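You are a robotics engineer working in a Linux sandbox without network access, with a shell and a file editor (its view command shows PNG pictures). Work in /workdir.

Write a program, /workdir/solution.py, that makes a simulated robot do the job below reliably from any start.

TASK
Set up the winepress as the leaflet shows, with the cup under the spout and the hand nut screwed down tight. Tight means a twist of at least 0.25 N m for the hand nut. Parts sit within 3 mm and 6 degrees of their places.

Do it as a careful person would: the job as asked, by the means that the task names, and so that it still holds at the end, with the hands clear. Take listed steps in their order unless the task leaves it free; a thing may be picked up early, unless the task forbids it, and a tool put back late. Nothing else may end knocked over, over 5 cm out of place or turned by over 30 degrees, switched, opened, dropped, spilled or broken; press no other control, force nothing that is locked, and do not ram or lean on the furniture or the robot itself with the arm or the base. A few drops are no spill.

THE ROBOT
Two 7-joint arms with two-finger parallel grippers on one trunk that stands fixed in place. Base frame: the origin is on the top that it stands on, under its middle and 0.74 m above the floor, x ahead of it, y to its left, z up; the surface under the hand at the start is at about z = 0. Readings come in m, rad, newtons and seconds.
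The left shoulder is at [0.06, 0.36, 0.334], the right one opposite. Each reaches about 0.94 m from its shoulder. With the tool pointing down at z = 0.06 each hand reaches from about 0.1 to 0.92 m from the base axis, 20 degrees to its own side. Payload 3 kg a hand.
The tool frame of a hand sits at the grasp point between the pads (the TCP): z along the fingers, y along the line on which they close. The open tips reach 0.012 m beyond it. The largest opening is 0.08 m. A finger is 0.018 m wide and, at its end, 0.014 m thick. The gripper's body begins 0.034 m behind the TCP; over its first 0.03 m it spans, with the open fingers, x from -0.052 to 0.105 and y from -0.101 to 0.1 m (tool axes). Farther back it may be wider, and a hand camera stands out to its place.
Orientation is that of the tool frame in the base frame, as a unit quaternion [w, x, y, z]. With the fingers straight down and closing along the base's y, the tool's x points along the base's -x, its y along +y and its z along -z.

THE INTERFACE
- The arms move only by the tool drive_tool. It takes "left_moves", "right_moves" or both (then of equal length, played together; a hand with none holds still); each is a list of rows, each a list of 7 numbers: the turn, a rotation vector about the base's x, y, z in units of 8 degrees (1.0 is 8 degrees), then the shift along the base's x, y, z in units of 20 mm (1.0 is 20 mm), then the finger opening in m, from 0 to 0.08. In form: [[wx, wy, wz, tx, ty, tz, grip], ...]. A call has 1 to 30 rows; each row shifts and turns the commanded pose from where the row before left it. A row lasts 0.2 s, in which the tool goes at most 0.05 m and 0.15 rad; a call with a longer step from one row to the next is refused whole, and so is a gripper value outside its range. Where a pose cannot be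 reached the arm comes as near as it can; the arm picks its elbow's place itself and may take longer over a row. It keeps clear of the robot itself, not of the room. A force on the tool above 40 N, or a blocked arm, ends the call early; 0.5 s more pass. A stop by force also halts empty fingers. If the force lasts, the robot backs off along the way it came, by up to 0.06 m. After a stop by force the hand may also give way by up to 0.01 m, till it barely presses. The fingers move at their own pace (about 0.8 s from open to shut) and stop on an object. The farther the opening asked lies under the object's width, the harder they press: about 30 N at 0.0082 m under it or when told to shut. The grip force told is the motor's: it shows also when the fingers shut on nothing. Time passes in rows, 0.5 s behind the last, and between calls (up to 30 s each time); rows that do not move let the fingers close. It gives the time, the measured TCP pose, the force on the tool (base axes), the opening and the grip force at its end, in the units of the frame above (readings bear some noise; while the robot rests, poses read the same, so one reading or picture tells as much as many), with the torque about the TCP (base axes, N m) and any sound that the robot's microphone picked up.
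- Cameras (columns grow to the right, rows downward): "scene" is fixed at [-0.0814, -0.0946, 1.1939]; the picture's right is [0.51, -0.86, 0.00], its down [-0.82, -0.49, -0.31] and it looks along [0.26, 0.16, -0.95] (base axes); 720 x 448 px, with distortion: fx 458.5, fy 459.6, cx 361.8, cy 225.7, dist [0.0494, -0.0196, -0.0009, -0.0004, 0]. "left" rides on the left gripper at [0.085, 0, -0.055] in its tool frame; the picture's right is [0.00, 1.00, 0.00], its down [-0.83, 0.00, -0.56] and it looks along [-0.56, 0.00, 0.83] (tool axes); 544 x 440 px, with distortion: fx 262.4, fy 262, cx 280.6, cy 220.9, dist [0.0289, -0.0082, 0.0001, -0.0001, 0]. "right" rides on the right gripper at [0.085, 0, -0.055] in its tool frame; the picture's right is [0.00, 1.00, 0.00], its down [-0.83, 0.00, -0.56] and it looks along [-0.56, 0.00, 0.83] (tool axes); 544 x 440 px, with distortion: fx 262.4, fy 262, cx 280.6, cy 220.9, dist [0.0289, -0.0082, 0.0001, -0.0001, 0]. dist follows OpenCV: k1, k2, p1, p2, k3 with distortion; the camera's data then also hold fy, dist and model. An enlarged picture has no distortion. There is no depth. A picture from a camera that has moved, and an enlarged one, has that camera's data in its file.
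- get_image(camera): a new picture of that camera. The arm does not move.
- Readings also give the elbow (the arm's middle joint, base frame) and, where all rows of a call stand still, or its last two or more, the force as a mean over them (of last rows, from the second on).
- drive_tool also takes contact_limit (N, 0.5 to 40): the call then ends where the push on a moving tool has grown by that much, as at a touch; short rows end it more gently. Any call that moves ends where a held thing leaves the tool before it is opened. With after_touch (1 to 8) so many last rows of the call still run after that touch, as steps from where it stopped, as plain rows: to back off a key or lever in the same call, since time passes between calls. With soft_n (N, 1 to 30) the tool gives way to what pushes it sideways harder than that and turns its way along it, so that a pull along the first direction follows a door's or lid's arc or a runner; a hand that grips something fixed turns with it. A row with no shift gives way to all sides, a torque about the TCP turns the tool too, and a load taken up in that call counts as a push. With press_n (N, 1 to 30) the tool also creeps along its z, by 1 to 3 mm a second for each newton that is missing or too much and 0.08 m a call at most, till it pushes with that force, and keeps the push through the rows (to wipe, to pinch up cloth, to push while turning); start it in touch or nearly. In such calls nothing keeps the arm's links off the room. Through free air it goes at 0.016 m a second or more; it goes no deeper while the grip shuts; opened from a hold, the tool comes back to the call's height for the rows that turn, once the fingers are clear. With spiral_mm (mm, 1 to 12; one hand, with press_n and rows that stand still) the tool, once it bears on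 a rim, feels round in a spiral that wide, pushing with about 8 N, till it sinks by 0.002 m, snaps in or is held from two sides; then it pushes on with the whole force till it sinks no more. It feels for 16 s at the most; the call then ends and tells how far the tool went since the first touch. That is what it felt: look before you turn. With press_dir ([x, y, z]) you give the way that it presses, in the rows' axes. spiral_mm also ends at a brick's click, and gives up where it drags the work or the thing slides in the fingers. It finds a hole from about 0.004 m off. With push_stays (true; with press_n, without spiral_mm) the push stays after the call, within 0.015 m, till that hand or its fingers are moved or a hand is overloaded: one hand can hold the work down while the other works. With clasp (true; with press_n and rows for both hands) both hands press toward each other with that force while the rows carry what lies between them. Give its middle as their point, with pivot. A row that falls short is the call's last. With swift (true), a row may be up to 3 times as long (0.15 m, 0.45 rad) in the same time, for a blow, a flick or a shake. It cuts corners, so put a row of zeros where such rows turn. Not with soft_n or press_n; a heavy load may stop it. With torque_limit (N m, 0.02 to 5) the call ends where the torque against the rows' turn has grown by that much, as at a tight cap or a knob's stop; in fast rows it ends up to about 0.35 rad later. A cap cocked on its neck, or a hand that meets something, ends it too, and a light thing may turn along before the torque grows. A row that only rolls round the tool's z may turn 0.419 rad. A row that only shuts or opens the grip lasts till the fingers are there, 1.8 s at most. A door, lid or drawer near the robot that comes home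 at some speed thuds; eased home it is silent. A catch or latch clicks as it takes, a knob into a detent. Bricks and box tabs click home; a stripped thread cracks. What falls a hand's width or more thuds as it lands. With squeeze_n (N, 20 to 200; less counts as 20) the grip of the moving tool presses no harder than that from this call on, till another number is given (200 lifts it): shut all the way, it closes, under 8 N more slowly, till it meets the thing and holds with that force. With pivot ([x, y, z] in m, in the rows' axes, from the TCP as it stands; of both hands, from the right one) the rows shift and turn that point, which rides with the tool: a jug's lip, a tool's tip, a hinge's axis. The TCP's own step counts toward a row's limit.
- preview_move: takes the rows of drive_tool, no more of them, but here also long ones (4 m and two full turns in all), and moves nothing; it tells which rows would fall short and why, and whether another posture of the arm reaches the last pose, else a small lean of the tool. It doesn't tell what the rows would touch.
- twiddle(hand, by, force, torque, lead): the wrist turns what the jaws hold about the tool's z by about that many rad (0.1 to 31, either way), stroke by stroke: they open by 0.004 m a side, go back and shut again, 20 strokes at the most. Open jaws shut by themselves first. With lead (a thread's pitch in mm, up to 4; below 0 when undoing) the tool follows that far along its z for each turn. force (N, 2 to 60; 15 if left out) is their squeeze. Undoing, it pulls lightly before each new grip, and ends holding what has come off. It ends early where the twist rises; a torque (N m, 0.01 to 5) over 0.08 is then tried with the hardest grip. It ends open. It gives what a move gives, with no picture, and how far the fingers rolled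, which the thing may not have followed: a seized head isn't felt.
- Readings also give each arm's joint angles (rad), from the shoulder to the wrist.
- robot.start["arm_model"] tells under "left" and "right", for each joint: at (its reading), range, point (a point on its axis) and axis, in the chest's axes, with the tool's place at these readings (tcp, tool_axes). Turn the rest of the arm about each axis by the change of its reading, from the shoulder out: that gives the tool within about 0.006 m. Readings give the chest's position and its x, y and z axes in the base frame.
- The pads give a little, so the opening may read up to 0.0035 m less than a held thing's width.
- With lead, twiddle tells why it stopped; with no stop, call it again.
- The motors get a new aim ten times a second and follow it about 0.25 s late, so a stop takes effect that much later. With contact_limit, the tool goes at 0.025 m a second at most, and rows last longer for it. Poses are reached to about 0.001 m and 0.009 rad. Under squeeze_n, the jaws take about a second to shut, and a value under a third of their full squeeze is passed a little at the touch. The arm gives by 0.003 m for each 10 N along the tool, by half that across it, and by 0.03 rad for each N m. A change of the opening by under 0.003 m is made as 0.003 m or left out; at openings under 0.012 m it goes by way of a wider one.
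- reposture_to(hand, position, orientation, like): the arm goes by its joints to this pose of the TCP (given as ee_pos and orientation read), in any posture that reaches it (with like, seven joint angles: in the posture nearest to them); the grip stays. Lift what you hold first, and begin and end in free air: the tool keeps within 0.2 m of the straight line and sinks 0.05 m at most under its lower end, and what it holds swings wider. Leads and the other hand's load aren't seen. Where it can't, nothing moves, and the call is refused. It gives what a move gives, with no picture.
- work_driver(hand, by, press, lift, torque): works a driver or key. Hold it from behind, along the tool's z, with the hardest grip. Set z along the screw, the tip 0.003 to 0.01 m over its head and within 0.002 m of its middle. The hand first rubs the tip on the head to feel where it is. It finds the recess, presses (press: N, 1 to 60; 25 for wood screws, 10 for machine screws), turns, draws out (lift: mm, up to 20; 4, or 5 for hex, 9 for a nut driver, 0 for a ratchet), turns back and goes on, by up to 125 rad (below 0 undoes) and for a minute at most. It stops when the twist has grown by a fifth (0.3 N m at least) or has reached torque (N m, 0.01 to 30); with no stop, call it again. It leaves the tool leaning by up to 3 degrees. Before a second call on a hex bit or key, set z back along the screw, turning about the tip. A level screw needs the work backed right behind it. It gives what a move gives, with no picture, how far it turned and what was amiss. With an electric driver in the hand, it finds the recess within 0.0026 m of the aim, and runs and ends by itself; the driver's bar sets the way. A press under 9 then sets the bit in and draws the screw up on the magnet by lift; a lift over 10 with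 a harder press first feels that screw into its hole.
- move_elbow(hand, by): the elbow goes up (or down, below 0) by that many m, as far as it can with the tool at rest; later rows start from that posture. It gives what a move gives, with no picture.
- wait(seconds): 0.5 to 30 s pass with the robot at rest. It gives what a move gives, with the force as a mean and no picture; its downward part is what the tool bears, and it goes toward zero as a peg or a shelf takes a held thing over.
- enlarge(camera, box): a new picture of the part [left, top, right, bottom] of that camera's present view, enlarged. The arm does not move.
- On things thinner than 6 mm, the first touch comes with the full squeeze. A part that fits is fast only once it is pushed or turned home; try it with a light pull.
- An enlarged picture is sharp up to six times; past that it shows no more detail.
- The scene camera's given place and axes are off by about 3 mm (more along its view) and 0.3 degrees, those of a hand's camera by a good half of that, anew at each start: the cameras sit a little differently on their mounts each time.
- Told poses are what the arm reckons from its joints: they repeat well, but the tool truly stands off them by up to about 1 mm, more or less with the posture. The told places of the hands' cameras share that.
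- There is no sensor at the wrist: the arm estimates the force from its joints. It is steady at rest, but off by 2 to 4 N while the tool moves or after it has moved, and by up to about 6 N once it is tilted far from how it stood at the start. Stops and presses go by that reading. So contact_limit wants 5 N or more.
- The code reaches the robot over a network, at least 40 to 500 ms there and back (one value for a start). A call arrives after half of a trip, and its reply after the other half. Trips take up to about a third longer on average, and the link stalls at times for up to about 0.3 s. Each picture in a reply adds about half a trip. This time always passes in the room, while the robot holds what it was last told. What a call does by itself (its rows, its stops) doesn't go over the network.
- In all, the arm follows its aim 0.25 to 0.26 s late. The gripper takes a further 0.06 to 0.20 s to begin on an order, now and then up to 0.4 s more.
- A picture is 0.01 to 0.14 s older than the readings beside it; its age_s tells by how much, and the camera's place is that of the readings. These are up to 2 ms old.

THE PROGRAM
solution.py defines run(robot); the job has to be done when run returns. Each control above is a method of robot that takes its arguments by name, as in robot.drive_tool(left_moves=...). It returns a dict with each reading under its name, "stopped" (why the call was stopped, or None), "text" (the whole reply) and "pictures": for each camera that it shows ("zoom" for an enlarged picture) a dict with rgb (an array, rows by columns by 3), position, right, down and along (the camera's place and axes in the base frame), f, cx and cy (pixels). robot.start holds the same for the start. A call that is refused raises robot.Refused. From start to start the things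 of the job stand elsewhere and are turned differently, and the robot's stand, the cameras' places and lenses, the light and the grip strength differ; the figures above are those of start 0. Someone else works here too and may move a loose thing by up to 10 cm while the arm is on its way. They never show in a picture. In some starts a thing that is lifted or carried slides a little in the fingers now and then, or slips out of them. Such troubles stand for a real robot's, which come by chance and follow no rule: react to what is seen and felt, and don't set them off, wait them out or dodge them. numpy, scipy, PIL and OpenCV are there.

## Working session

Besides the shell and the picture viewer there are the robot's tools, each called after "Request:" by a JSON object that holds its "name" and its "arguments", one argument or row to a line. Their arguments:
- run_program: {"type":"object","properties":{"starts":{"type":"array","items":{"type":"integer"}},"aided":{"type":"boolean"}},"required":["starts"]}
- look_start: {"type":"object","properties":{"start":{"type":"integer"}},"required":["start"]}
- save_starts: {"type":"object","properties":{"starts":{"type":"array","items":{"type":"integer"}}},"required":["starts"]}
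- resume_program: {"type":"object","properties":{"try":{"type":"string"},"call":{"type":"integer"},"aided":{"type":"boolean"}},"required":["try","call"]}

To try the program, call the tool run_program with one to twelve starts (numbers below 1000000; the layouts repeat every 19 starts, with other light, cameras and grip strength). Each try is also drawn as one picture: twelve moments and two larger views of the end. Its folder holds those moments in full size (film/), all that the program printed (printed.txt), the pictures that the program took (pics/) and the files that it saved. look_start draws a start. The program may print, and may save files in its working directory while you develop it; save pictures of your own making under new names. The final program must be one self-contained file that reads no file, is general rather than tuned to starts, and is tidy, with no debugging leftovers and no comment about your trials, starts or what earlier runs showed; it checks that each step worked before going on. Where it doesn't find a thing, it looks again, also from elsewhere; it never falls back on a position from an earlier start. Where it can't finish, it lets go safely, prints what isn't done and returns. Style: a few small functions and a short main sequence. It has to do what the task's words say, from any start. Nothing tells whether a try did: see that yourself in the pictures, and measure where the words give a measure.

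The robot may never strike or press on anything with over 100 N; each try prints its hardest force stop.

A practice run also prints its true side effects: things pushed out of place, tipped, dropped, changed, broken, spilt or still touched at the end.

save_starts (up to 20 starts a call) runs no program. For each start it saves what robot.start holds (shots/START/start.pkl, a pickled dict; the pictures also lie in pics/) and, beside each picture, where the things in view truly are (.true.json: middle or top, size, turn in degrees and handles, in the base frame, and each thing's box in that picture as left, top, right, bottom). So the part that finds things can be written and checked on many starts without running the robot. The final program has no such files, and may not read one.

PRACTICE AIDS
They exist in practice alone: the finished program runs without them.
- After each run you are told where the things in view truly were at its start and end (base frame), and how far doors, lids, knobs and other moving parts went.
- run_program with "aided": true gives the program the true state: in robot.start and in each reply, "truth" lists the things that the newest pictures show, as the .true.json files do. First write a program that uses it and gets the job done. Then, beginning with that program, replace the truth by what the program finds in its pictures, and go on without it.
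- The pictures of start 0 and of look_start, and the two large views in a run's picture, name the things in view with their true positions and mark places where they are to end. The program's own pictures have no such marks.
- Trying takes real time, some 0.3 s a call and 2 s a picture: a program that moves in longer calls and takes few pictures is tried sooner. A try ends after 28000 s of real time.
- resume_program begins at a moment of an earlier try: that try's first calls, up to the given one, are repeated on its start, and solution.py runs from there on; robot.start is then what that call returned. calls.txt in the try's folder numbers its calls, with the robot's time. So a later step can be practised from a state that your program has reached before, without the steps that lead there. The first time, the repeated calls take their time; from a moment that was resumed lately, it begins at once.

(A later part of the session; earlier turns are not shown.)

View /workdir/my/m.png

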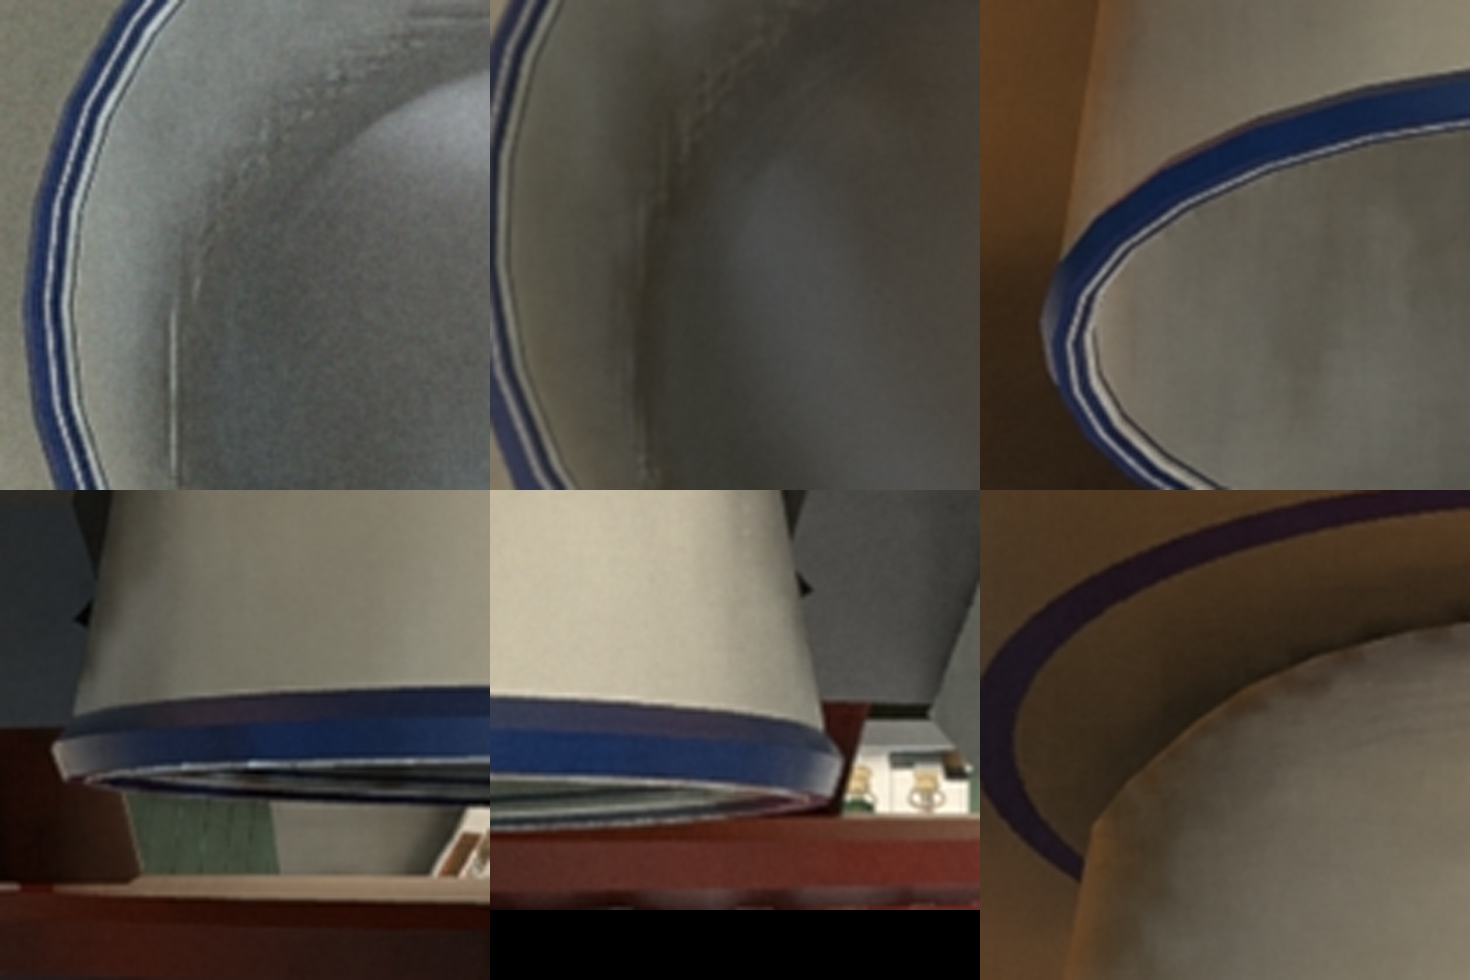

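```bash
cd /workdir && ls && wc -l src/*.py && cat src/a_*.py src/b_*.py
```

```text
dev
mk.sh
my
pics
runs
shots
solution.py
src
src_015
start0
  204 src/a_geom.py
  179 src/b_vis.py
   92 src/c_find.py
  114 src/d_parts.py
  188 src/e_arm.py
   95 src/f_hand.py
  134 src/g_bench.py
  105 src/h_look.py
  332 src/i_work.py
 1443 total
"""Sets up the winepress: cup, half boards, two layers of blocks, plate, washer and hand nut.

Lengths are in metres, angles in radians, and poses are 4 x 4 matrices in the base frame.
"""
from contextlib import suppress
from dataclasses import dataclass
from functools import cached_property
from itertools import chain, product

import cv2
import numpy as np
from scipy import ndimage
from scipy.optimize import least_squares
from scipy.sparse.csgraph import shortest_path
from scipy.spatial import ConvexHull, cKDTree
from scipy.spatial.transform import Rotation

MM = 0.001
DEG = np.pi / 180
UP = np.array([0.0, 0.0, 1.0])
HANDS = ("left", "right")


# ---------------------------------------------------------------- poses and shapes

def frame(position=(0, 0, 0), turn=(0, 0, 0)):
    pose = np.eye(4)
    pose[:3, :3], pose[:3, 3] = Rotation.from_rotvec(turn).as_matrix(), position
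    return pose


def flat(x=0.0, y=0.0, z=0.0, yaw=0.0):
    return frame((x, y, z), (0, 0, yaw))


def tool(x, y, z, yaw=0.0, lean=0.0):
    """A hand that points down; its wrist leans toward the yaw's heading, away from its camera."""
    return flat(x, y, z, yaw) @ frame(turn=(0, np.pi + lean, 0))


def shifted(pose, by):
    return frame(by) @ pose


def apply(pose, points):
    return points @ pose[:3, :3].T + pose[:3, 3]


def inverse(pose):
    return np.linalg.inv(pose)


def yaw_of(pose):
    return np.arctan2(pose[1, 0], pose[0, 0])


def turn_between(a, b):
    return Rotation.from_matrix(b[:3, :3] @ a[:3, :3].T).as_rotvec()


def gap(a, b):
    return np.linalg.norm(a[:3, 3] - b[:3, 3])


def tilt_of(pose):
    return np.arccos(np.clip(pose[2, 2], -1, 1))


def unit(vectors):
    return vectors / (np.linalg.norm(vectors, axis=-1, keepdims=True) + 1e-12)


def box(x0, x1, y0, y1, z0, z1):
    """Corners of a box; like the other building blocks it takes millimetres."""
    return np.array(list(product((x0, x1), (y0, y1), (z0, z1)))) * MM


def circle(radius, z, x=0.0, y=0.0, start=0.0, end=2 * np.pi, count=49):
    angle = np.linspace(start, end, count)
    return np.c_[x + radius * np.cos(angle), y + radius * np.sin(angle), np.full(count, z)] * MM


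def disc(radius, z0, z1, **where):
    return np.r_[circle(radius, z0, **where), circle(radius, z1, **where)]


def rounded(radius, z, fillet, angles):
    """Rings along a rounded rim; the angles, in degrees, rise from the level."""
    return np.concatenate([circle(radius + fillet * np.cos(angle * DEG), z + fillet * np.sin(angle * DEG), count=33)
                           for angle in angles])


def around(solid, count):
    return [apply(flat(yaw=2 * np.pi * i / count), solid) for i in range(count)]


def mirrored(solid):
    return [solid, solid * (-1, 1, 1)]


def spaced(a, b, step):
    count = max(1, round(np.linalg.norm(b - a) / step))
    return a + (np.arange(count)[:, None] + 0.5) / count * (b - a)


class Shape:
    """A union of convex solids, with points along its edges and along the lines drawn on it.

    glints is the width of the thin bright lines on it, which are not to be taken for edges.
    """

    def __init__(self, solids, lines=(), step=1.5 * MM, glints=0.0):
        hulls = [ConvexHull(solid) for solid in solids]
        self.planes = [np.unique(hull.equations.round(7), axis=0) for hull in hulls]
        self.solids, self.corners, self.glints = solids, np.concatenate(solids), glints
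        self.middle = (self.corners.min(0) + self.corners.max(0)) / 2
        self.radius = np.linalg.norm(self.corners - self.middle, axis=1).max()
        rows = []
        for hull in hulls:
            for i, k in np.argwhere(hull.neighbors > np.arange(len(hull.neighbors))[:, None]):
                faces = hull.equations[[i, hull.neighbors[i, k]], :3]
                if faces[0] @ faces[1] < 0.9999:
                    a, b = hull.points[np.delete(hull.simplices[i], k)]
                    rows += [(point, unit(b - a), *faces) for point in spaced(a, b, step)]
        rows = np.array(rows)
        point, one, other = rows[:, 0], rows[:, 2], rows[:, 3]
        sides = (one - other, other - one, one + other)
        filled = sum(self.distance(point + 0.3 * MM * unit(side)) < -0.1 * MM for side in sides)
        self.sharp = (one * other).sum(1) < 0.85
        keep = np.where(self.sharp, filled % 2 == 0, filled == 0)
        drawn = [(point, unit(b - a), (0, 0, 0), (0, 0, 0))
                 for line in lines for a, b in zip(line, line[1:]) for point in spaced(a, b, step)]
        self.edges = np.concatenate([rows[keep], np.reshape(drawn, (-1, 4, 3))])
        self.sharp = np.r_[self.sharp[keep], np.ones(len(drawn), bool)]

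    @cached_property
    def skin(self):
        """About sixty points spread over the edges."""
        return self.edges[::len(self.edges) // 60 + 1, 0]

    def distance(self, points):
        """A lower bound of each point's distance from the shape, negative inside."""
        return np.min([(points @ planes[:, :3].T + planes[:, 3]).max(-1) for planes in self.planes], axis=0)

    def hides(self, eye, points, margin=-0.1 * MM):
        """Which points cannot be seen from the eye because the shape is in the way."""
        hidden = np.zeros(len(points), bool)
        for planes in self.planes:
            height = points @ planes[:, :3].T + planes[:, 3] - margin
            slope = (eye - points) @ planes[:, :3].T
            crossing = -height / np.where(np.abs(slope) < 1e-12, 1e-12, slope)
            enters = np.where(slope < 0, crossing, 0).max(1)
            hidden |= np.maximum(enters, 0) < np.minimum(np.where(slope < 0, 1, crossing).min(1), 1)
        return hidden

    def outline(self, eye):
        """Points and directions of the edges that show from the eye."""
        point, along, one, other = self.edges.transpose(1, 0, 2)
        front, back = (((eye - point) * face).sum(1) >= 0 for face in (one, other))
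        shows = np.flatnonzero(np.where(self.sharp, front | back, front != back))
        shows = shows[~self.hides(eye, point[shows])]
        return point[shows], along[shows]


def line(*points):
    return np.array(points) * MM


PRESS = Shape(
    [box(-114.6, 193.3, -104.3, 104.3, 0, 12), disc(99.6, 61.6, 81.2), box(95, 131, -10.8, 10.8, 60, 72),
     disc(77.8, 84.5, 96), disc(66.7, 96, 140), *around(box(68.8, 76.6, -9.9, 9.9, 96, 164.8), 20),
     np.r_[disc(8, 139, 245), circle(6, 247)]],
    [circle(32.2, 12, x=146.4), circle(34, 12, x=146.4), circle(95, 81.2), circle(77.8, 138.6), circle(77.8, 151.2)],
    step=3 * MM)
HALF_BOARD = Shape(
    [disc(66.3, 0, 14, start=0.0377, end=np.pi - 0.0377, count=33),
     np.r_[box(-19, 19, 26.5, 40.5, 14, 25), box(-16, 16, 26.5, 40.5, 25, 30)],
     *mirrored(np.r_[box(41.4, 50, 7.5, 29.5, 14, 14), box(44, 50, 7.5, 29.5, 14, 20)])],
    [circle(9.5, 14, start=0.27, end=np.pi - 0.27, count=13)])
BLOCK = Shape(
    [box(-50, 50, -10, 10, 4, 22),
     *[np.r_[box(*wide, -10, 10, low, low), box(*narrow, -10, 10, high, high)]
       for wide, narrow in (((-19.5, 19.5), (-17.6, 17.6)), ((40.7, 50), (42.5, 50)), ((-40.7, -50), (-42.5, -50)))
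       for low, high in ((4, 0), (22, 26))]])
PLATE = Shape([disc(43, 0, 6.5), disc(18, 6.5, 21)], [circle(8.8, 21)])
WASHER = Shape([disc(18, 0, 7)], [circle(10, 7)])
PEG_REST = Shape([disc(42, 0, 2, count=13), disc(7, 2, 13, count=13)], step=1)
NUT = Shape([disc(24, 0, 24), *around(np.r_[disc(5.8, 2, 22, x=22.6, count=17), disc(4.2, 0, 24, x=22.6, count=17)], 6)],
            [circle(8.5, 24)])
CUP = Shape([np.r_[rounded(25, 3.5, 3.5, range(-90, 1, 30)), circle(29.1, 38.6, count=33)],
             rounded(28.5, 38.6, 1.2, range(-75, 76, 30))], [circle(27.5, 39.8)], glints=1.2 * MM)
LEAFLET = Shape(
    [np.r_[box(-210, 210, -96, -94, 3, 3), box(-210, 210, 52.4, 54.4, 265, 266)]],
    [line((50, -90.6, 14), (152, -90.6, 14), (152, -57.6, 72.5), (50, -57.6, 72.5), (50, -90.6, 14))], step=6 * MM)
FINGER = Shape([box(-9, 9, 0, 15, -6, 12), np.r_[box(-9, 9, 7, 15, -6, -6), box(-11, 11, 12, 27, -40, -25)]], step=5 * MM)
PRESS_BULK = Shape([box(-115, 194, -105, 105, 0, 13), disc(101, 12, 82, count=25), box(95, 131, -11, 11, 60, 72),
                    disc(79, 82, 140, count=25), *around(box(68, 77, -21, 21, 140, 165), 12),
                    disc(8, 140, 247, count=13)], step=1)
LEAFLET_BULK = Shape([np.r_[box(-210, 210, -96, 96, 0, 3), box(-210, 210, 52, 56, 265, 266)]], step=1)
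WALL = Shape([box(0, 300, -1500, 1500, -100, 1500)], step=1)
ARM_BASE = Shape([np.r_[disc(80, 0, 60, count=13), circle(60, 140, count=13), box(-110, 65, -108, 108, 0, 30)],
                  disc(60, 140, 390, count=13), box(-50, 50, -125, 125, 275, 385)], step=1)
POLE = Shape([disc(48, 0, 70, count=13), box(-125, 68, -25, 25, 65, 120),
              np.r_[circle(19, 100, x=-5, count=9), circle(19, 1100, x=-205, count=9)]], step=1)


# ---------------------------------------------------------------- pictures

TABLE_TINT = np.array([5.0, 0.06, 0.17])
TABLE_COLOUR = (-0.1, -0.01, 0.01), (0.6, 0.05, 0.05)
WALL_COLOUR = (-0.6, -0.23, 0.07), (0.8, 0.07, 0.15)
POMACE_COLOUR = (-1.2, 0.5, -0.6), (0.6, 0.3, 0.25)


@dataclass(eq=False)
class Thing:
    shape: Shape
    pose: np.ndarray
    score: float = 1.0

    @property
    def middle(self):
        return apply(self.pose, self.shape.middle)

    def distance(self, points):
        return self.shape.distance(apply(inverse(self.pose), points))

    def hides(self, eye, points, margin=0.5 * MM):
        back = inverse(self.pose)
        return self.shape.hides(apply(back, eye), apply(back, points), margin)


def camera_pose(data):
    pose = np.eye(4)
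    pose[:3] = np.transpose([data[key] for key in ("right", "down", "along", "position")])
    return pose


class Picture:
    """An undistorted picture, the camera's pose, and the things known to block its view."""

    def __init__(self, data, pose, blockers=()):
        self.data, self.pose, self.eye, self.blockers = data, pose, pose[:3, 3], list(blockers)
        self.focus, self.centre = data["f"], np.array([data["cx"], data["cy"]])
        self.rgb = np.asarray(data["rgb"], np.float32)
        self.size = np.array(self.rgb.shape[1::-1])

    def relative_to(self, origin):
        """The same picture, with all places told in that frame."""
        back = inverse(origin)
        return Picture(self.data, back @ self.pose, [Thing(each.shape, back @ each.pose) for each in self.blockers])

    def project(self, points):
        local = (points - self.eye) @ self.pose[:3, :3]
        return self.centre + self.focus * local[..., :2] / np.maximum(local[..., 2:], 1e-4)

    def covers(self, pixels, border=3):
        return ((pixels >= border) & (pixels < self.size - 1 - border)).all(-1)

    def pixels_per_metre(self, point):
        return self.focus / ((point - self.eye) @ self.pose[:3, 2])

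    def shows(self, points, others=()):
        seen = self.covers(self.project(points))
        for thing in [*self.blockers, *others]:
            seen[seen] = ~thing.hides(self.eye, points[seen])
        return seen

    def has_good_view(self, thing, others=(), share=0.95):
        line_of_sight = self.eye - thing.middle
        return (np.linalg.norm(line_of_sight) < 0.8 and unit(line_of_sight)[2] > 0.45
                and self.shows(apply(thing.pose, thing.shape.corners), others).mean() >= share)

    def edges_of(self, thing, others=()):
        """The thing's edge points in view (in its own frame), and their normals in the picture."""
        local, along = thing.shape.outline(apply(inverse(thing.pose), self.eye))
        points = apply(thing.pose, local)
        run = self.project(apply(thing.pose, local + 0.1 * MM * along)) - self.project(points)
        seen = self.shows(points, others)
        return local[seen], unit(run[seen])[:, ::-1] * (1, -1)

    def slopes(self, thing, grain=0.0):
        """The colours' slopes along the rows and columns, fit for finding the thing to within the grain."""
        scale = np.clip(self.pixels_per_metre(thing.middle), 0, 12 / MM)
        blur, glints = max(1.0, 0.6 * grain * scale), 2 * round(thing.shape.glints * scale / 2) + 1
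        plain = cv2.morphologyEx(self.rgb, cv2.MORPH_OPEN, cv2.getStructuringElement(cv2.MORPH_ELLIPSE, (glints, glints)))
        smooth = cv2.GaussianBlur(np.sqrt(plain + 10), (0, 0), blur)
        return [cv2.Sobel(smooth, cv2.CV_32F, *way) * (blur / 8) for way in ((1, 0), (0, 1))]

    def mask(self, things):
        mask = np.zeros(self.rgb.shape[:2], np.uint8)
        for thing in things:
            for solid in thing.shape.solids:
                points = apply(thing.pose, solid)
                points = points[(points - self.eye) @ self.pose[:3, 2] > 0.01]
                if len(points) > 2:
                    cv2.fillConvexPoly(mask, cv2.convexHull(self.project(points).round().astype(np.int32)), 1)
        return mask

    @cached_property
    def tints(self):
        """Brightness, red over green and green over blue, each against the table's own."""
        red, green, blue = np.log(cv2.GaussianBlur(self.rgb, (0, 0), 0.7) + 3).transpose(2, 0, 1)
        tints = np.dstack([green, red - green, green - blue])
        beige = (np.abs(tints - TABLE_TINT) < (0.7, 0.09, 0.1)).all(-1)
        return tints - (np.median(tints[beige], axis=0) if beige.mean() > 0.03 else TABLE_TINT)

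    def likeness(self, colour):
        usual, spread = colour
        return np.exp(-0.5 * (np.square((self.tints - usual) / spread).sum(-1) / 2) ** 2).astype(np.float32)


def sample(image, pixels):
    pixels = pixels.astype(np.float32)
    return cv2.remap(image, pixels[..., 0], pixels[..., 1], cv2.INTER_LINEAR, borderMode=cv2.BORDER_REPLICATE)


def edge_strength(slopes, pixels, normals):
    """How clearly an edge runs through the pixels, square to the normals; from 0 to 1."""
    sx, sy = (sample(slope, pixels) for slope in slopes)
    nx, ny = normals[:, None, :1], normals[:, None, 1:]
    across, aslant = (np.linalg.norm(part, axis=-1) for part in (sx * nx + sy * ny, sx * ny - sy * nx))
    strength = np.maximum(across - aslant, 0)
    return strength / (strength + 0.25)


def search(picture, thing, reach, yaws=(0,), others=(), grain=1.5 * MM):
    """The level shift and turn of the thing at which its edges meet the picture's best."""
    slopes = picture.slopes(thing, grain)
    steps = np.arange(-round(reach / grain), round(reach / grain) + 1) * grain
    shifts = np.array([(x, y, 0) for x, y in product(steps, steps) if np.hypot(x, y) <= reach + grain / 2])
    best = Thing(thing.shape, thing.pose, 0.0)
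    for yaw in yaws:
        pose = frame(thing.middle) @ flat(yaw=yaw) @ frame(-thing.middle) @ thing.pose
        local, normals = picture.edges_of(Thing(thing.shape, pose), others)
        if len(local) < 20:
            continue
        thin = slice(None, None, len(local) // 250 + 1)
        pixels = picture.project(apply(pose, local[thin])[:, None] + shifts)
        scores = (edge_strength(slopes, pixels, normals[thin]) * picture.covers(pixels)).mean(0)
        if scores.max() > best.score:
            best = Thing(thing.shape, shifted(pose, shifts[scores.argmax()]), scores.max())
    return best


def nearest_edges(slopes, pixels, normals, spread):
    """For each point, the distance along its normal to a near and clear edge, and how clear that is."""
    steps = np.arange(-np.ceil(2.5 * spread), np.ceil(2.5 * spread) + 1)
    profile = edge_strength(slopes, pixels[:, None] + steps[:, None] * normals[:, None], normals)
    before, peak, after = profile[:, :-2], profile[:, 1:-1], profile[:, 2:]
    merit = peak * ((peak >= before) & (peak > after)) * np.exp(-0.5 * (steps[1:-1] / spread) ** 2)
    at = np.arange(len(pixels)), merit.argmax(1)
    fraction = 0.5 * (before - after)[at] / np.minimum((before + after - 2 * peak)[at], -1e-6)
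    return steps[1:-1][at[1]] + np.clip(fraction, -0.5, 0.5), peak[at] * (merit[at] > 0)


def fit(picture, thing, slack, others=(), reach=2 * MM):
    """Refines a pose on the picture's edges.

    slack tells how far it may well be off: along the base's x, y, z, then about them.
    The score is the share of the thing's edges that the picture bears out.
    """
    slopes, scale = picture.slopes(thing), picture.pixels_per_metre(thing.middle)
    change, stiffness, pose = np.zeros(6), np.diag(1 / np.square(slack)), thing.pose
    for i, spread in enumerate(np.geomspace(np.clip(reach * scale, 2, 30), 1.5, 8).tolist() + [1.5] * 2):
        if i % 4 == 0:
            local, normals = picture.edges_of(Thing(thing.shape, pose), others)
            if len(local) < 20:
                return Thing(thing.shape, pose, 0.0)
        points = apply(pose, local)
        pixels = picture.project(points)
        miss, clear = nearest_edges(slopes, pixels, normals, spread)
        pull = np.stack([((picture.project(points + 1e-5 * axis) - pixels) * normals).sum(1) / 1e-5
                         for axis in np.eye(3)], axis=1)
        effect = np.c_[pull, np.cross(points - apply(pose, thing.shape.middle), pull)]
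        step = np.zeros(6)
        for _ in range(4):
            weight = (clear / spread / (1 + ((miss - effect @ step) / (0.6 * spread)) ** 2)) ** 2 * 200 / len(miss)
            step = np.linalg.solve(effect.T * weight @ effect + stiffness,
                                   effect.T @ (weight * miss) - stiffness @ change)
        change += step
        pose = frame(thing.middle + change[:3], change[3:]) @ frame(-thing.middle) @ thing.pose
    return Thing(thing.shape, pose, np.mean((np.abs(miss) < max(1.5, 0.35 * MM * scale)) & (clear > 0.25)))
```

```bash
cd /workdir && cat src/c_*.py src/d_*.py
```

```text
# ---------------------------------------------------------------- finding things

STANDING = [30 * MM, 30 * MM, 0.3 * MM, 0.1 * DEG, 0.1 * DEG, 20 * DEG]
RAISED = [30 * MM, 30 * MM, 10 * MM, 0.1 * DEG, 0.1 * DEG, 20 * DEG]
LEANING = [30 * MM, 30 * MM, 10 * MM, 15 * DEG, 15 * DEG, 20 * DEG]
GRID = np.stack(np.meshgrid(np.arange(-0.2, 1.1, 0.004), np.arange(-0.9, 0.9, 0.004), indexing="ij"), -1)


def from_above(picture, image, z):
    """The image's values on GRID at that height; zero where the picture does not reach."""
    pixels = picture.project(np.dstack([GRID, np.full(GRID.shape[:2], z)]))
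    return sample(image, pixels) * picture.covers(pixels)


def peaks(values, width, least):
    """The places on GRID where the smoothed values peak, the highest first."""
    smooth = cv2.GaussianBlur(values.astype(np.float32), (0, 0), width / 0.004)
    found = (smooth > least) & (smooth == ndimage.maximum_filter(smooth, 11))
    return GRID[found][np.argsort(-smooth[found])]


def find_wall(pictures):
    """A frame on the table's far edge, where the green wall begins, with x into the wall."""
    green, border, rise = [], [], []
    for picture in pictures:
        wall = cv2.GaussianBlur(from_above(picture, picture.likeness(WALL_COLOUR), 0), (0, 0), 1.5)
        table = ndimage.binary_dilation(from_above(picture, picture.likeness(TABLE_COLOUR), 0) > 0.2, iterations=5)
        slope = np.dstack(np.gradient(wall))
        steep = table & (np.linalg.norm(slope, axis=-1) > 0.03)
        green.append(GRID[wall > 0.6]), border.append(GRID[steep]), rise.append(slope[steep])
    green, border, rise = (np.concatenate(each) for each in (green, border, rise))
    bounds, best = np.arange(0.3, 1.3, 0.004), (15, None)
    for yaw in np.arange(-80, 80, 0.5) * DEG:
        way = np.array([np.cos(yaw), np.sin(yaw)])
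        edge = np.histogram(border @ way, bounds, weights=(rise @ way) * (unit(rise) @ way > 0.9))[0]
        merit = np.convolve(edge, (1, 2, 1), "same") - 0.01 * np.searchsorted(np.sort(green @ way), bounds[1:] - 0.02)
        if merit.max() > best[0]:
            best = merit.max(), flat(yaw=yaw) @ flat(x=bounds[merit.argmax()])
    return best[1]


def find_press(picture):
    for spot in peaks(from_above(picture, picture.likeness(POMACE_COLOUR), 0.14), 0.04, 0.25)[:1]:
        basket = search(picture, Thing(PRESS, flat(*spot)), 0.04, np.arange(0, 18, 3) * DEG, grain=3 * MM)
        basket = fit(picture, basket, STANDING, reach=3 * MM)
        return max((fit(picture, Thing(PRESS, basket.pose @ flat(yaw=stave * 18 * DEG)), STANDING)
                    for stave in range(20)), key=lambda thing: thing.score)
    return Thing(PRESS, flat(), 0.0)


def find_leaflet(picture, wall, others):
    """It stands along the wall. The score counts edges out of view as missing."""
    best = Thing(LEAFLET, flat(), 0.0)
    for along in np.arange(-1.1, 1.1, 0.08):
        guess = Thing(LEAFLET, wall @ flat(-0.14, along, 0, -90 * DEG))
        if len(picture.edges_of(guess, others)[0]) > 60:
            found = fit(picture, search(picture, guess, 0.06, np.arange(-9, 10, 3) * DEG, others, 6 * MM),
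                        STANDING, others, 6 * MM)
            found.score *= len(picture.edges_of(found, others)[0]) / len(LEAFLET.outline(np.array([0, -1, 1]))[0])
            best = max(best, found, key=lambda thing: thing.score)
    return best


def refit(picture, thing, reach, swing=0.0, others=()):
    """Finds a standing thing again, within that reach and swing of where it is thought to be."""
    yaws = np.linspace(-swing, swing, 2 * round(swing / (5 * DEG)) + 1)
    return fit(picture, search(picture, thing, reach, yaws, others, max(1.5 * MM, reach / 10)), STANDING, others)


def locate(picture, part, reach, swing, others):
    """Like refit, for a part that may also lie on top of something or lean on it."""
    found = refit(picture, part, reach, swing, others)
    for slack in (RAISED, LEANING):
        if found.score < 0.85 and (freer := fit(picture, found, slack, others, 5 * MM)).score > found.score + 0.08:
            found = freer
    return found


def guesses(picture, kind, known):
    """Poses on the table, outside the known things, at which a part of that kind may be."""
    table = cv2.erode((picture.likeness(TABLE_COLOUR) > 0.5).astype(np.uint8), np.ones((7, 7)))
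    if table.any():
        cv2.fillConvexPoly(table, cv2.convexHull(cv2.findNonZero(table)), 1)
    free = table > cv2.dilate(picture.mask([*picture.blockers, *known]), np.ones((5, 5)))
    tinted = from_above(picture, picture.likeness(kind.colour) * free, 0.015)
    for spot, stance in product(peaks(tinted, 0.3 * kind.shape.radius, 0.15)[:8], kind.stances):
        guess = Thing(kind.shape, flat(*spot) @ stance.pose)
        if picture.has_good_view(guess, known, 0.5):
            guess = search(picture, guess, 0.012 + 0.3 * kind.shape.radius, stance.yaws, known, 2.5 * MM)
            yield fit(picture, guess, STANDING, known, 3 * MM)


# ---------------------------------------------------------------- the parts and their seats

@dataclass(eq=False)
class Grasp:
    """The hand's pose in a part's frame, the part's width between the pads, and the opening to come in with."""
    pose: np.ndarray
    width: float
    gape: float


def pinch(width, sole, x=0, y=0, yaw=0, lean=0, spare=24):
    """A grasp in mm and degrees: the pads' middle over x, y, and the lowest edge of the finger tips at sole."""
    height = sole + 7 * np.cos(lean * DEG) + 9 * abs(np.sin(lean * DEG))
    pose = tool(x * MM, y * MM, height * MM, yaw * DEG, lean * DEG) @ frame((0, 0, -5 * MM))
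    return Grasp(pose, width * MM, min(width + spare, 80) * MM)


def resting(shape, turn=(0, 0, 0)):
    """The pose of a shape that is turned like this and rests on the table, its middle over the origin."""
    pose = frame(turn=turn) @ frame(-shape.middle)
    return shifted(pose, -apply(pose, shape.corners)[:, 2].min() * UP)


class Stance:
    """A way for a part to rest on the table.

    turns: in how many turns about the vertical it looks the same (0: in any).
    grasps: ways to take it, told from the table under its middle.
    """

    def __init__(self, shape, turns, grasps, turn=(0, 0, 0)):
        self.pose, self.turns = resting(shape, np.multiply(turn, DEG)), turns
        self.grasps = [Grasp(inverse(self.pose) @ grasp.pose, grasp.width, grasp.gape) for grasp in grasps]
        self.yaws = np.arange(0, 360 / turns, 8) * DEG if turns else [0]


@dataclass(eq=False)
class Kind:
    """A kind of loose part. Its first stance is upright; the grasps of each other one tip it into the one before."""
    name: str
    shape: Shape
    count: int
    colour: tuple
    stances: list
    squeeze: float = 200

    def stance_of(self, pose):
        return max(self.stances, key=lambda stance: stance.pose[2, :3] @ pose[2, :3])

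    def same_poses(self, pose):
        stance = self.stance_of(pose)
        count = stance.turns or 18
        return [pose @ inverse(stance.pose) @ flat(yaw=2 * np.pi * i / count) @ stance.pose for i in range(count)]


LEANS, TIPS = (0, 22, 10, 33, 45, 60, -12, -25), (45, 55, 35)
PLATES = Kind("pressure plate", PLATE, 1, ((-1.3, -0.02, -0.1), (0.35, 0.05, 0.06)),
              [Stance(PLATE, 0, [pinch(36, 8.5, lean=lean) for lean in LEANS])])
NUTS = Kind("hand nut", NUT, 1, ((-0.75, 0.68, -0.02), (0.5, 0.2, 0.1)),
            [Stance(NUT, 6, [pinch(50, 5, lean=lean) for lean in LEANS]),
             Stance(NUT, 2, [pinch(57, 14, 0, -4, -90, lean) for lean in TIPS], (90, 0, 0))])
HALF_BOARDS = Kind("half board", HALF_BOARD, 2, ((-0.2, 0.22, 0.28), (0.22, 0.05, 0.08)),
                   [Stance(HALF_BOARD, 1, [pinch(width, 15.5, 0, -0.9, yaw + back, lean, spare)
                                           for lean in LEANS for back in (0, 180)
                                           for width, yaw, spare in ((14, 0, 24), (38, 90, 13))])])
BLOCKS = Kind("block", BLOCK, 4, ((-0.7, 0.28, 0.2), (0.35, 0.09, 0.14)),
              [Stance(BLOCK, 2, [pinch(20, 7, x, lean=lean) for x in (0, -35, 35) for lean in LEANS]),
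               Stance(BLOCK, 2, [pinch(20, 76, -5, lean=-lean) for lean in TIPS], (0, -90, 0)),
               Stance(BLOCK, 2, [pinch(26, 2, x, lean=lean) for x in (44, 11) for lean in TIPS], (90, 0, 0))])
WASHERS = Kind("washer", WASHER, 1, ((-0.2, 0.17, 0.56), (0.4, 0.08, 0.13)),
               [Stance(WASHER, 0, [pinch(36, 1, lean=lean) for lean in LEANS[:5]])])
CUPS = Kind("cup", CUP, 1, ((-0.4, -0.02, -0.09), (0.4, 0.035, 0.045)),
            [Stance(CUP, 0, [pinch(58, 15, lean=lean) for lean in LEANS]),
             Stance(CUP, 1, [pinch(58, 18, 3, lean=lean) for lean in TIPS], (0, 90, 0)),
             Stance(CUP, 0, [pinch(58, 10, lean=lean) for lean in TIPS], (0, 180, 0))], squeeze=20)
KINDS = {kind.shape: kind for kind in (PLATES, NUTS, HALF_BOARDS, BLOCKS, WASHERS, CUPS)}


@dataclass(eq=False)
class Step:
    """A step of the leaflet.

    seats: where the parts go, in the press's frame (x from the spindle toward the spout).
    grasps: those that leave the hand room at the seat.
    way: offsets from the seat through which the part comes in; it is aligned at the last one.
    play: by how much the fingers open to let go.
    """
    name: str
    kind: Kind
    seats: list
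    grasps: list
    way: list
    play: float = 12 * MM


STEPS = [
    Step("cup under the spout", CUPS, [flat(0.1464, 0, 0.012)], [pinch(58, 15, lean=lean) for lean in (-25, 22, 45)],
         [(0.03, 0, 0.075), (0.025, 0, 0.004), (0, 0, 0.004)]),
    Step("half boards", HALF_BOARDS, [flat(yaw=yaw) @ flat(y=0.5 * MM, z=0.14) for yaw in (0, np.pi)],
         [pinch(14, 15.2, 12, 33.5, 0, 30), pinch(14, 15.2, -12, 33.5, 180, 30)],
         [(0, 0.02, 0.125), (0, 0.02, 0.034), (0, 0.0015, 0.032)], 4 * MM),
    Step("lower blocks", BLOCKS, [flat(0.03, 0, 0.154, np.pi / 2), flat(-0.03, 0, 0.154, np.pi / 2)],
         [pinch(20, 17.3, 42), pinch(20, 14, 44, lean=20), pinch(20, 13, 46, lean=40)],
         [(0, 0, 0.115), (0, 0, 0.024)], 6 * MM),
    Step("upper blocks", BLOCKS, [flat(0, 0.03, 0.172), flat(0, -0.03, 0.172)],
         [pinch(20, 11, 40), pinch(20, 11, 32, lean=20), pinch(20, 11, 25, lean=45)],
         [(0, 0, 0.097), (0, 0, 0.015)], 6 * MM),
    Step("pressure plate", PLATES, [flat(z=0.198)], PLATES.stances[0].grasps[:2], [(0, 0, 0.087), (0, 0, 0.055)]),
    Step("washer", WASHERS, [flat(z=0.219)], WASHERS.stances[0].grasps[:1], [(0, 0, 0.066), (0, 0, 0.034)]),
    Step("hand nut", NUTS, [flat(z=0.238)], NUTS.stances[0].grasps[:2], [(0, 0, 0.05), (0, 0, 0.015)]),
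]
NUT_DOWN = flat(z=0.226)
```

```bash
cd /workdir && cat src/e_*.py src/f_*.py
```

```text
# ---------------------------------------------------------------- the arms

EASY = np.array([0, -0.3, 0, 2.3, 0, 1.2, -0.8])
PARKED = np.array([-0.3, -0.8, 0, 1.45, 0, 2.2, -0.8])
CAMERA = frame((0.085, 0, -0.055), (0, -34.17 * DEG, 0)) @ flat(yaw=np.pi / 2)
HAND_SPHERES = np.array(
    [(0, y, z, 21) for y in range(-82, 83, 20) for z in (-54, -85)]
    + [(-36, 0, -57, 21), (-36, 0, -70, 21), (88, 0, -61, 24), (55, 0, -79, 14), (0, 0, -130, 48), (0, 0, -185, 52),
       (0, 62, -130, 28), (0, -62, -130, 28)]) * MM
FOREARM_SPHERES = np.array([(300, 0, 66), (230, 0, 62), (165, 35, 52), (115, 72, 38), (65, 82, 42), (0, 75, 60),
                            (0, 0, 58)]) * MM
FINGER_SPHERES = np.array([(3, 7.5, 4.5, 7.5), (-3, 7.5, 4.5, 7.5), (0, 9, -7, 9), (0, 16, -22, 12)]) * MM


def fingers(pose, opening):
    return [Thing(FINGER, pose @ flat(yaw=yaw) @ flat(y=opening / 2)) for yaw in (0, np.pi)]


def backed_off(pose):
    return pose @ frame((0, 0, -0.07))


def aimed(orientation, target, distance):
    """The hand's pose, turned like the one given, that puts the target in the middle of its camera's view."""
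    return shifted(orientation, target - apply(orientation @ CAMERA, distance * UP))


class Arm:
    """An arm's kinematics, for many postures at once."""

    def __init__(self, start, hand):
        model, chest = start["arm_model"][hand], np.array(start["chest position"])
        self.at, self.limits = np.array(model["at"]), np.transpose(model["range"])
        self.points, self.axes = model["point"] + chest, unit(np.array(model["axis"], float))
        self.side = np.sign(self.axes[0, 2])
        self.tool = frame(model["tcp"] + chest, Rotation.from_matrix(np.transpose(model["tool_axes"])).as_rotvec())

    def forward(self, postures):
        """The hand's poses, and each joint's place and axis."""
        turn, shift, points, axes = np.tile(np.eye(3), (len(postures), 1, 1)), 0, [], []
        for point, axis, angle in zip(self.points, self.axes, (postures - self.at).T):
            points.append(turn @ point + shift), axes.append(turn @ axis)
            turn = turn @ Rotation.from_rotvec(angle[:, None] * axis).as_matrix()
            shift = points[-1] - turn @ point
        poses = np.tile(np.eye(4), (len(postures), 1, 1))
        poses[:, :3, :3], poses[:, :3, 3] = turn, shift
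        return poses @ self.tool, np.stack(points, 1), np.stack(axes, 1)

    def solve(self, postures, goals, rounds):
        """Postures near the given ones that reach the goals, and by how much they miss them."""
        for left in range(rounds, -1, -1):
            poses, points, axes = self.forward(postures)
            turn = Rotation.from_matrix(goals[:, :3, :3] @ poses[:, :3, :3].transpose(0, 2, 1)).as_rotvec()
            miss = np.c_[goals[:, :3, 3] - poses[:, :3, 3], turn]
            if not left:
                return postures, np.abs(miss).max(1)
            moves = np.concatenate([np.cross(axes, poses[:, None, :3, 3] - points), axes], 2)
            undo = moves @ np.linalg.inv(moves.transpose(0, 2, 1) @ moves + 1e-4 * np.eye(6))
            low, high = np.maximum(0.4 - np.abs(postures[None] - self.limits[:, None]), 0)
            wish = (low - high) * (left > 4)
            step = wish + (undo @ (miss - (wish[:, None] @ moves)[:, 0])[..., None])[..., 0]
            postures = np.clip(postures + step / np.maximum(1, np.abs(step).max(1, keepdims=True) / 0.3), *self.limits)

    def postures_for(self, goals, swivel):
        """Postures that reach the goals, with the elbow swung aside by about the swivel."""
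        reach = goals[:, :2, 3] - self.points[0, :2]
        heading, yaw = np.arctan2(reach[:, 1], reach[:, 0]), np.arctan2(-goals[:, 0, 1], goals[:, 1, 1])
        postures = np.tile(EASY + swivel * np.array([-0.9, 0.4 * swivel, 1, 0, -0.5, 0, 0]), (len(goals), 1))
        postures[:, 0] += self.side * heading
        postures[:, 6] += (self.side * (heading - yaw) - EASY[6] + np.pi) % (2 * np.pi) - np.pi
        return self.solve(np.clip(postures, *self.limits), goals, 24)

    def spheres(self, postures, opening, load=None):
        """Centres and radii of spheres that wrap the arm, its hand and what that carries."""
        poses, points, axes = self.forward(postures)
        jaw = FINGER_SPHERES + (0, opening / 2, 0, 0)
        parts = [HAND_SPHERES, jaw, jaw * (1, -1, 1, 1)]
        if load:
            parts.append(np.c_[apply(load.pose, load.shape.skin), np.zeros(len(load.shape.skin))])
        hand = np.concatenate(parts)
        shoulder, upper, elbow, wrist, roll = (points[:, i] for i in (1, 2, 3, 5, 6))
        forearm = axes[:, 4] * np.sign(((wrist - elbow) * axes[:, 4]).sum(1, keepdims=True))
        links = [((shoulder + 3 * upper) / 4, 0.068), (upper, 0.068), (roll - 0.107 * poses[:, :3, 2], 0.052)]
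        links += [(elbow + side * axes[:, 3], 0.066) for side in (-0.055, 0, 0.055)]
        links += [(wrist - back * forearm + self.side * aside * axes[:, 5], radius)
                  for back, aside, radius in FOREARM_SPHERES]
        centres = np.concatenate([hand[:, :3] @ poses[:, :3, :3].transpose(0, 2, 1) + poses[:, None, :3, 3],
                                  np.stack([centre for centre, _ in links], 1)], 1)
        return centres, np.r_[hand[:, 3], [radius for _, radius in links]]


@dataclass
class Mover:
    """Plans for one arm among obstacles, each given with the berth it wants, and the other arm's spheres."""
    arm: Arm
    opening: float
    load: Thing
    obstacles: list
    other_arm: tuple

    @cached_property
    def other_arm_tree(self):
        return cKDTree(self.other_arm[0][0])

    def clearance(self, postures, floor):
        centres, radii = self.arm.spheres(postures, self.opening, self.load)
        room = np.full(centres.shape[:2], 0.05)
        radii = np.broadcast_to(radii, room.shape)
        for thing, berth in self.obstacles:
            near = np.linalg.norm(centres - thing.middle, axis=-1) - radii < thing.shape.radius + berth + 0.05
            room[near] = np.minimum(room[near], thing.distance(centres[near]) - radii[near] - berth)
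        distance, which = self.other_arm_tree.query(centres, 3)
        room = np.minimum(room, (distance - self.other_arm[1][which]).min(-1) - radii - 0.015)
        return np.minimum(room, 5 * (centres[..., 2] - radii - floor)).min(1)

    def trace(self, postures, ways, floor=-5 * MM):
        """Follows each way in straight lines; gives how comfortable that is, or -inf where it cannot be done."""
        trail, worst = [postures], 0
        for a, b in zip(ways.transpose(1, 0, 2, 3), ways.transpose(1, 0, 2, 3)[1:]):
            count = int(np.linalg.norm((b - a)[:, :3, 3], axis=1).max() / 0.04) + 1
            for share in np.arange(1, count + 1) / count:
                goals = b.copy()
                goals[:, :3, 3] = (a + share * (b - a))[:, :3, 3]
                postures, miss = self.arm.solve(postures, goals, 3)
                trail.append(postures)
                worst = np.maximum(worst, miss)
        trail = np.array(trail)
        slack = np.minimum(trail - self.arm.limits[0] - (0, 0, 0, 0.35, 0, 0, 0), self.arm.limits[1] - trail).min((0, 2))
        able = (worst < MM) & (slack > 0.04)
        room = np.full(len(ways), -1.0)
        if able.any():
            room[able] = self.clearance(trail[:, able].reshape(-1, 7), floor).reshape(len(trail), -1).min(0)
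        comfort = np.minimum(slack / 0.3, 1) + np.minimum(room / 0.015, 1) - 0.1 * np.abs(trail[-1][:, [2, 4]]).sum(1)
        return np.where(able & (room > 0), comfort, -np.inf)

    def rate(self, ways):
        """For each way, the comfort of the best posture to begin it in, and that posture."""
        ways = np.array(ways)
        comforts, starts = np.full(len(ways), -np.inf), np.zeros((len(ways), 7))
        for swivel in (0, 0.7, -0.7, 1.5, -1.5):
            postures, miss = self.arm.postures_for(ways[:, 0], swivel)
            tried = np.flatnonzero((miss < MM) & (comforts < 1.5))
            if len(tried):
                comfort = self.trace(postures[tried], ways[tried])
                better = tried[comfort > comforts[tried]]
                comforts[tried], starts[better] = np.maximum(comforts[tried], comfort), postures[better]
        return comforts, starts

    def strain(self, a, b, floor, least_room):
        """The cost of going from one posture to another: for passing close to things, and for carrying high."""
        postures = np.linspace(a, b, 33)
        room, places = self.clearance(postures, floor), self.arm.forward(postures)[0][:, :3, 3]
        if room.min() < least_room:
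            return np.inf
        toll = np.maximum(1 - room / 0.03, 0) + places[:, 2] * bool(self.load)
        return 15 * toll @ np.linalg.norm(np.gradient(places, axis=0), axis=1)

    def waypoints(self, start, goal):
        """The start, the goal, and postures to go by: backed off, raised to several levels, and folded up."""
        seeds = np.array([start, goal, (start + goal) / 2])
        poses = self.arm.forward(seeds)[0]
        heights, nodes = poses[:, 2, 3], [seeds[:2], self.arm.solve(seeds, backed_off(poses), 12)[0]]
        for rise, level in ((0.02, heights[:2].max()), (0.04, 0.12), (0.07, 0.2), (0.1, 0.33), (0.15, 0.45)):
            raised = poses.copy()
            raised[:, 2, 3] = np.maximum(heights + rise, level)
            nodes.append(self.arm.solve(seeds, raised, 12)[0])
        return np.concatenate([*nodes, [np.r_[seed[0], PARKED[1:6], seed[6]] for seed in seeds], [PARKED, EASY]])

    def route(self, start, goal, floor):
        """Postures to go through, joint by joint, from the start to the goal; None if there is no free route."""
        nodes = self.waypoints(start, goal)
        least_room = np.full(len(nodes), 8 * MM)
        least_room[:2] = np.minimum(8 * MM, self.clearance(nodes[:2], floor) - 2 * MM)
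        cost, checked = 0.4 + np.abs(nodes[:, None] - nodes).max(-1), set()
        while True:
            length, before = shortest_path(cost, return_predecessors=True, indices=0)
            if np.isinf(length[1]):
                return None
            route = [1]
            while route[0] != 0:
                route.insert(0, before[route[0]])
            if not (fresh := set(zip(route, route[1:])) - checked):
                return nodes[route[1:]]
            for a, b in fresh:
                cost[b, a] = cost[a, b] = cost[a, b] + self.strain(nodes[a], nodes[b], floor, least_room[[a, b]].min())
                checked |= {(a, b), (b, a)}


# ---------------------------------------------------------------- the robot's controls

class Trouble(Exception):
    """Something did not go as planned; the message tells what."""


class Stuck(Exception):
    """Trying again will not help."""


class Hand:
    """An arm with its gripper and camera.

    load: what it holds, in the tool's frame. way_out: the poses that lead from where it is back into free air.
    mount: how its camera sits off its told place. drift: how the pose reading is off the camera's steadier one.
    """

    def __init__(self, robot, name):
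        self.robot, self.name, self.arm = robot, name, Arm(robot.start, name)
        self.readings, self.lens = dict(robot.start), robot.start["pictures"][name]
        self.opening, self.load, self.way_out = 0.08, None, []
        self.mount, self.drift = np.eye(4), np.eye(4)
        self.attempt, self.failures = None, []

    def call(self, control, **arguments):
        """Runs a control; gives why it was stopped, or None."""
        try:
            self.readings.update(getattr(self.robot, control)(**arguments))
        except self.robot.Refused as refusal:
            raise Trouble(f"{control} was refused: {refusal}") from None
        stopped = self.readings["stopped"]
        if self.load and ("left the tool" in (stopped or "") or self.is_empty):
            raise Trouble(f"the {KINDS[self.load.shape].name} slipped out of the {self.name} hand")
        return stopped

    def reading(self, name):
        return np.array(self.readings[f"{self.name}_{name}"])

    @property
    def posture(self):
        return self.reading("joint angles")

    @property
    def pose(self):
        turn = Rotation.from_quat(np.roll(self.reading("orientation"), -1)).as_rotvec()
        return frame(self.reading("ee_pos"), turn) @ self.drift

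    @property
    def is_empty(self):
        return self.reading("grip_width") < 4 * MM

    @property
    def held(self):
        return Thing(self.load.shape, self.pose @ self.load.pose)

    def drive(self, goal, **guards):
        """Goes straight to the goal, slowing down toward it."""
        turn, shift = turn_between(self.pose, goal), (goal - self.pose)[:3, 3]
        count = min(int(max(np.linalg.norm(shift) / 0.012, np.linalg.norm(turn) / 0.045)) + 3, 30)
        rows = [[*(share * turn / (8 * DEG)).tolist(), *(share * shift / 0.02).tolist(), self.opening]
                for share in -np.diff(np.linspace(1, 0, count + 1) ** 2.5)]
        return self.call("drive_tool", **{f"{self.name}_moves": rows}, **guards)

    def feel(self, goal):
        """Goes toward the goal till it is there or touches something; gives the distance left."""
        for _ in range(4):
            before = self.pose
            if not self.drive(goal, contact_limit=8) or gap(before, self.pose) < 1.5 * MM:
                break
        return gap(self.pose, goal)

    def grip(self, opening, **limits):
        self.opening = float(min(opening, 0.08))
        self.call("drive_tool", **{f"{self.name}_moves": [[0, 0, 0, 0, 0, 0, self.opening]]}, **limits)

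    def jump(self, posture):
        goal, self.drift = self.arm.forward(posture[None])[0][0], np.eye(4)
        return self.call("reposture_to", hand=self.name, position=goal[:3, 3].tolist(), like=posture.tolist(),
                         orientation=np.roll(Rotation.from_matrix(goal[:3, :3]).as_quat(), 1).tolist())

    def picture(self, thing=None):
        """The camera's whole view, or the part of it around the thing."""
        size = np.array(np.shape(self.lens["rgb"])[1::-1])
        middle, half = size / 2, size / 2
        if thing:
            pixels = Picture(self.lens, self.pose @ CAMERA).project(apply(thing.pose, thing.shape.corners))
            low, high = np.clip(pixels.min(0), 0, size), np.clip(pixels.max(0), 0, size)
            half = half * np.clip(1.35 * ((high - low) / size).max(), 0.2, 1)
            middle = np.clip((low + high) / 2, half, size - half)
        self.call("enlarge", camera=self.name, box=np.r_[middle - half, middle + half].round().astype(int).tolist())
        data = self.readings["pictures"]["zoom"]
        self.drift = self.drift @ inverse(self.pose) @ camera_pose(data) @ inverse(CAMERA)
        return Picture(data, camera_pose(data) @ self.mount, fingers(self.pose, self.reading("grip_width")))
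```

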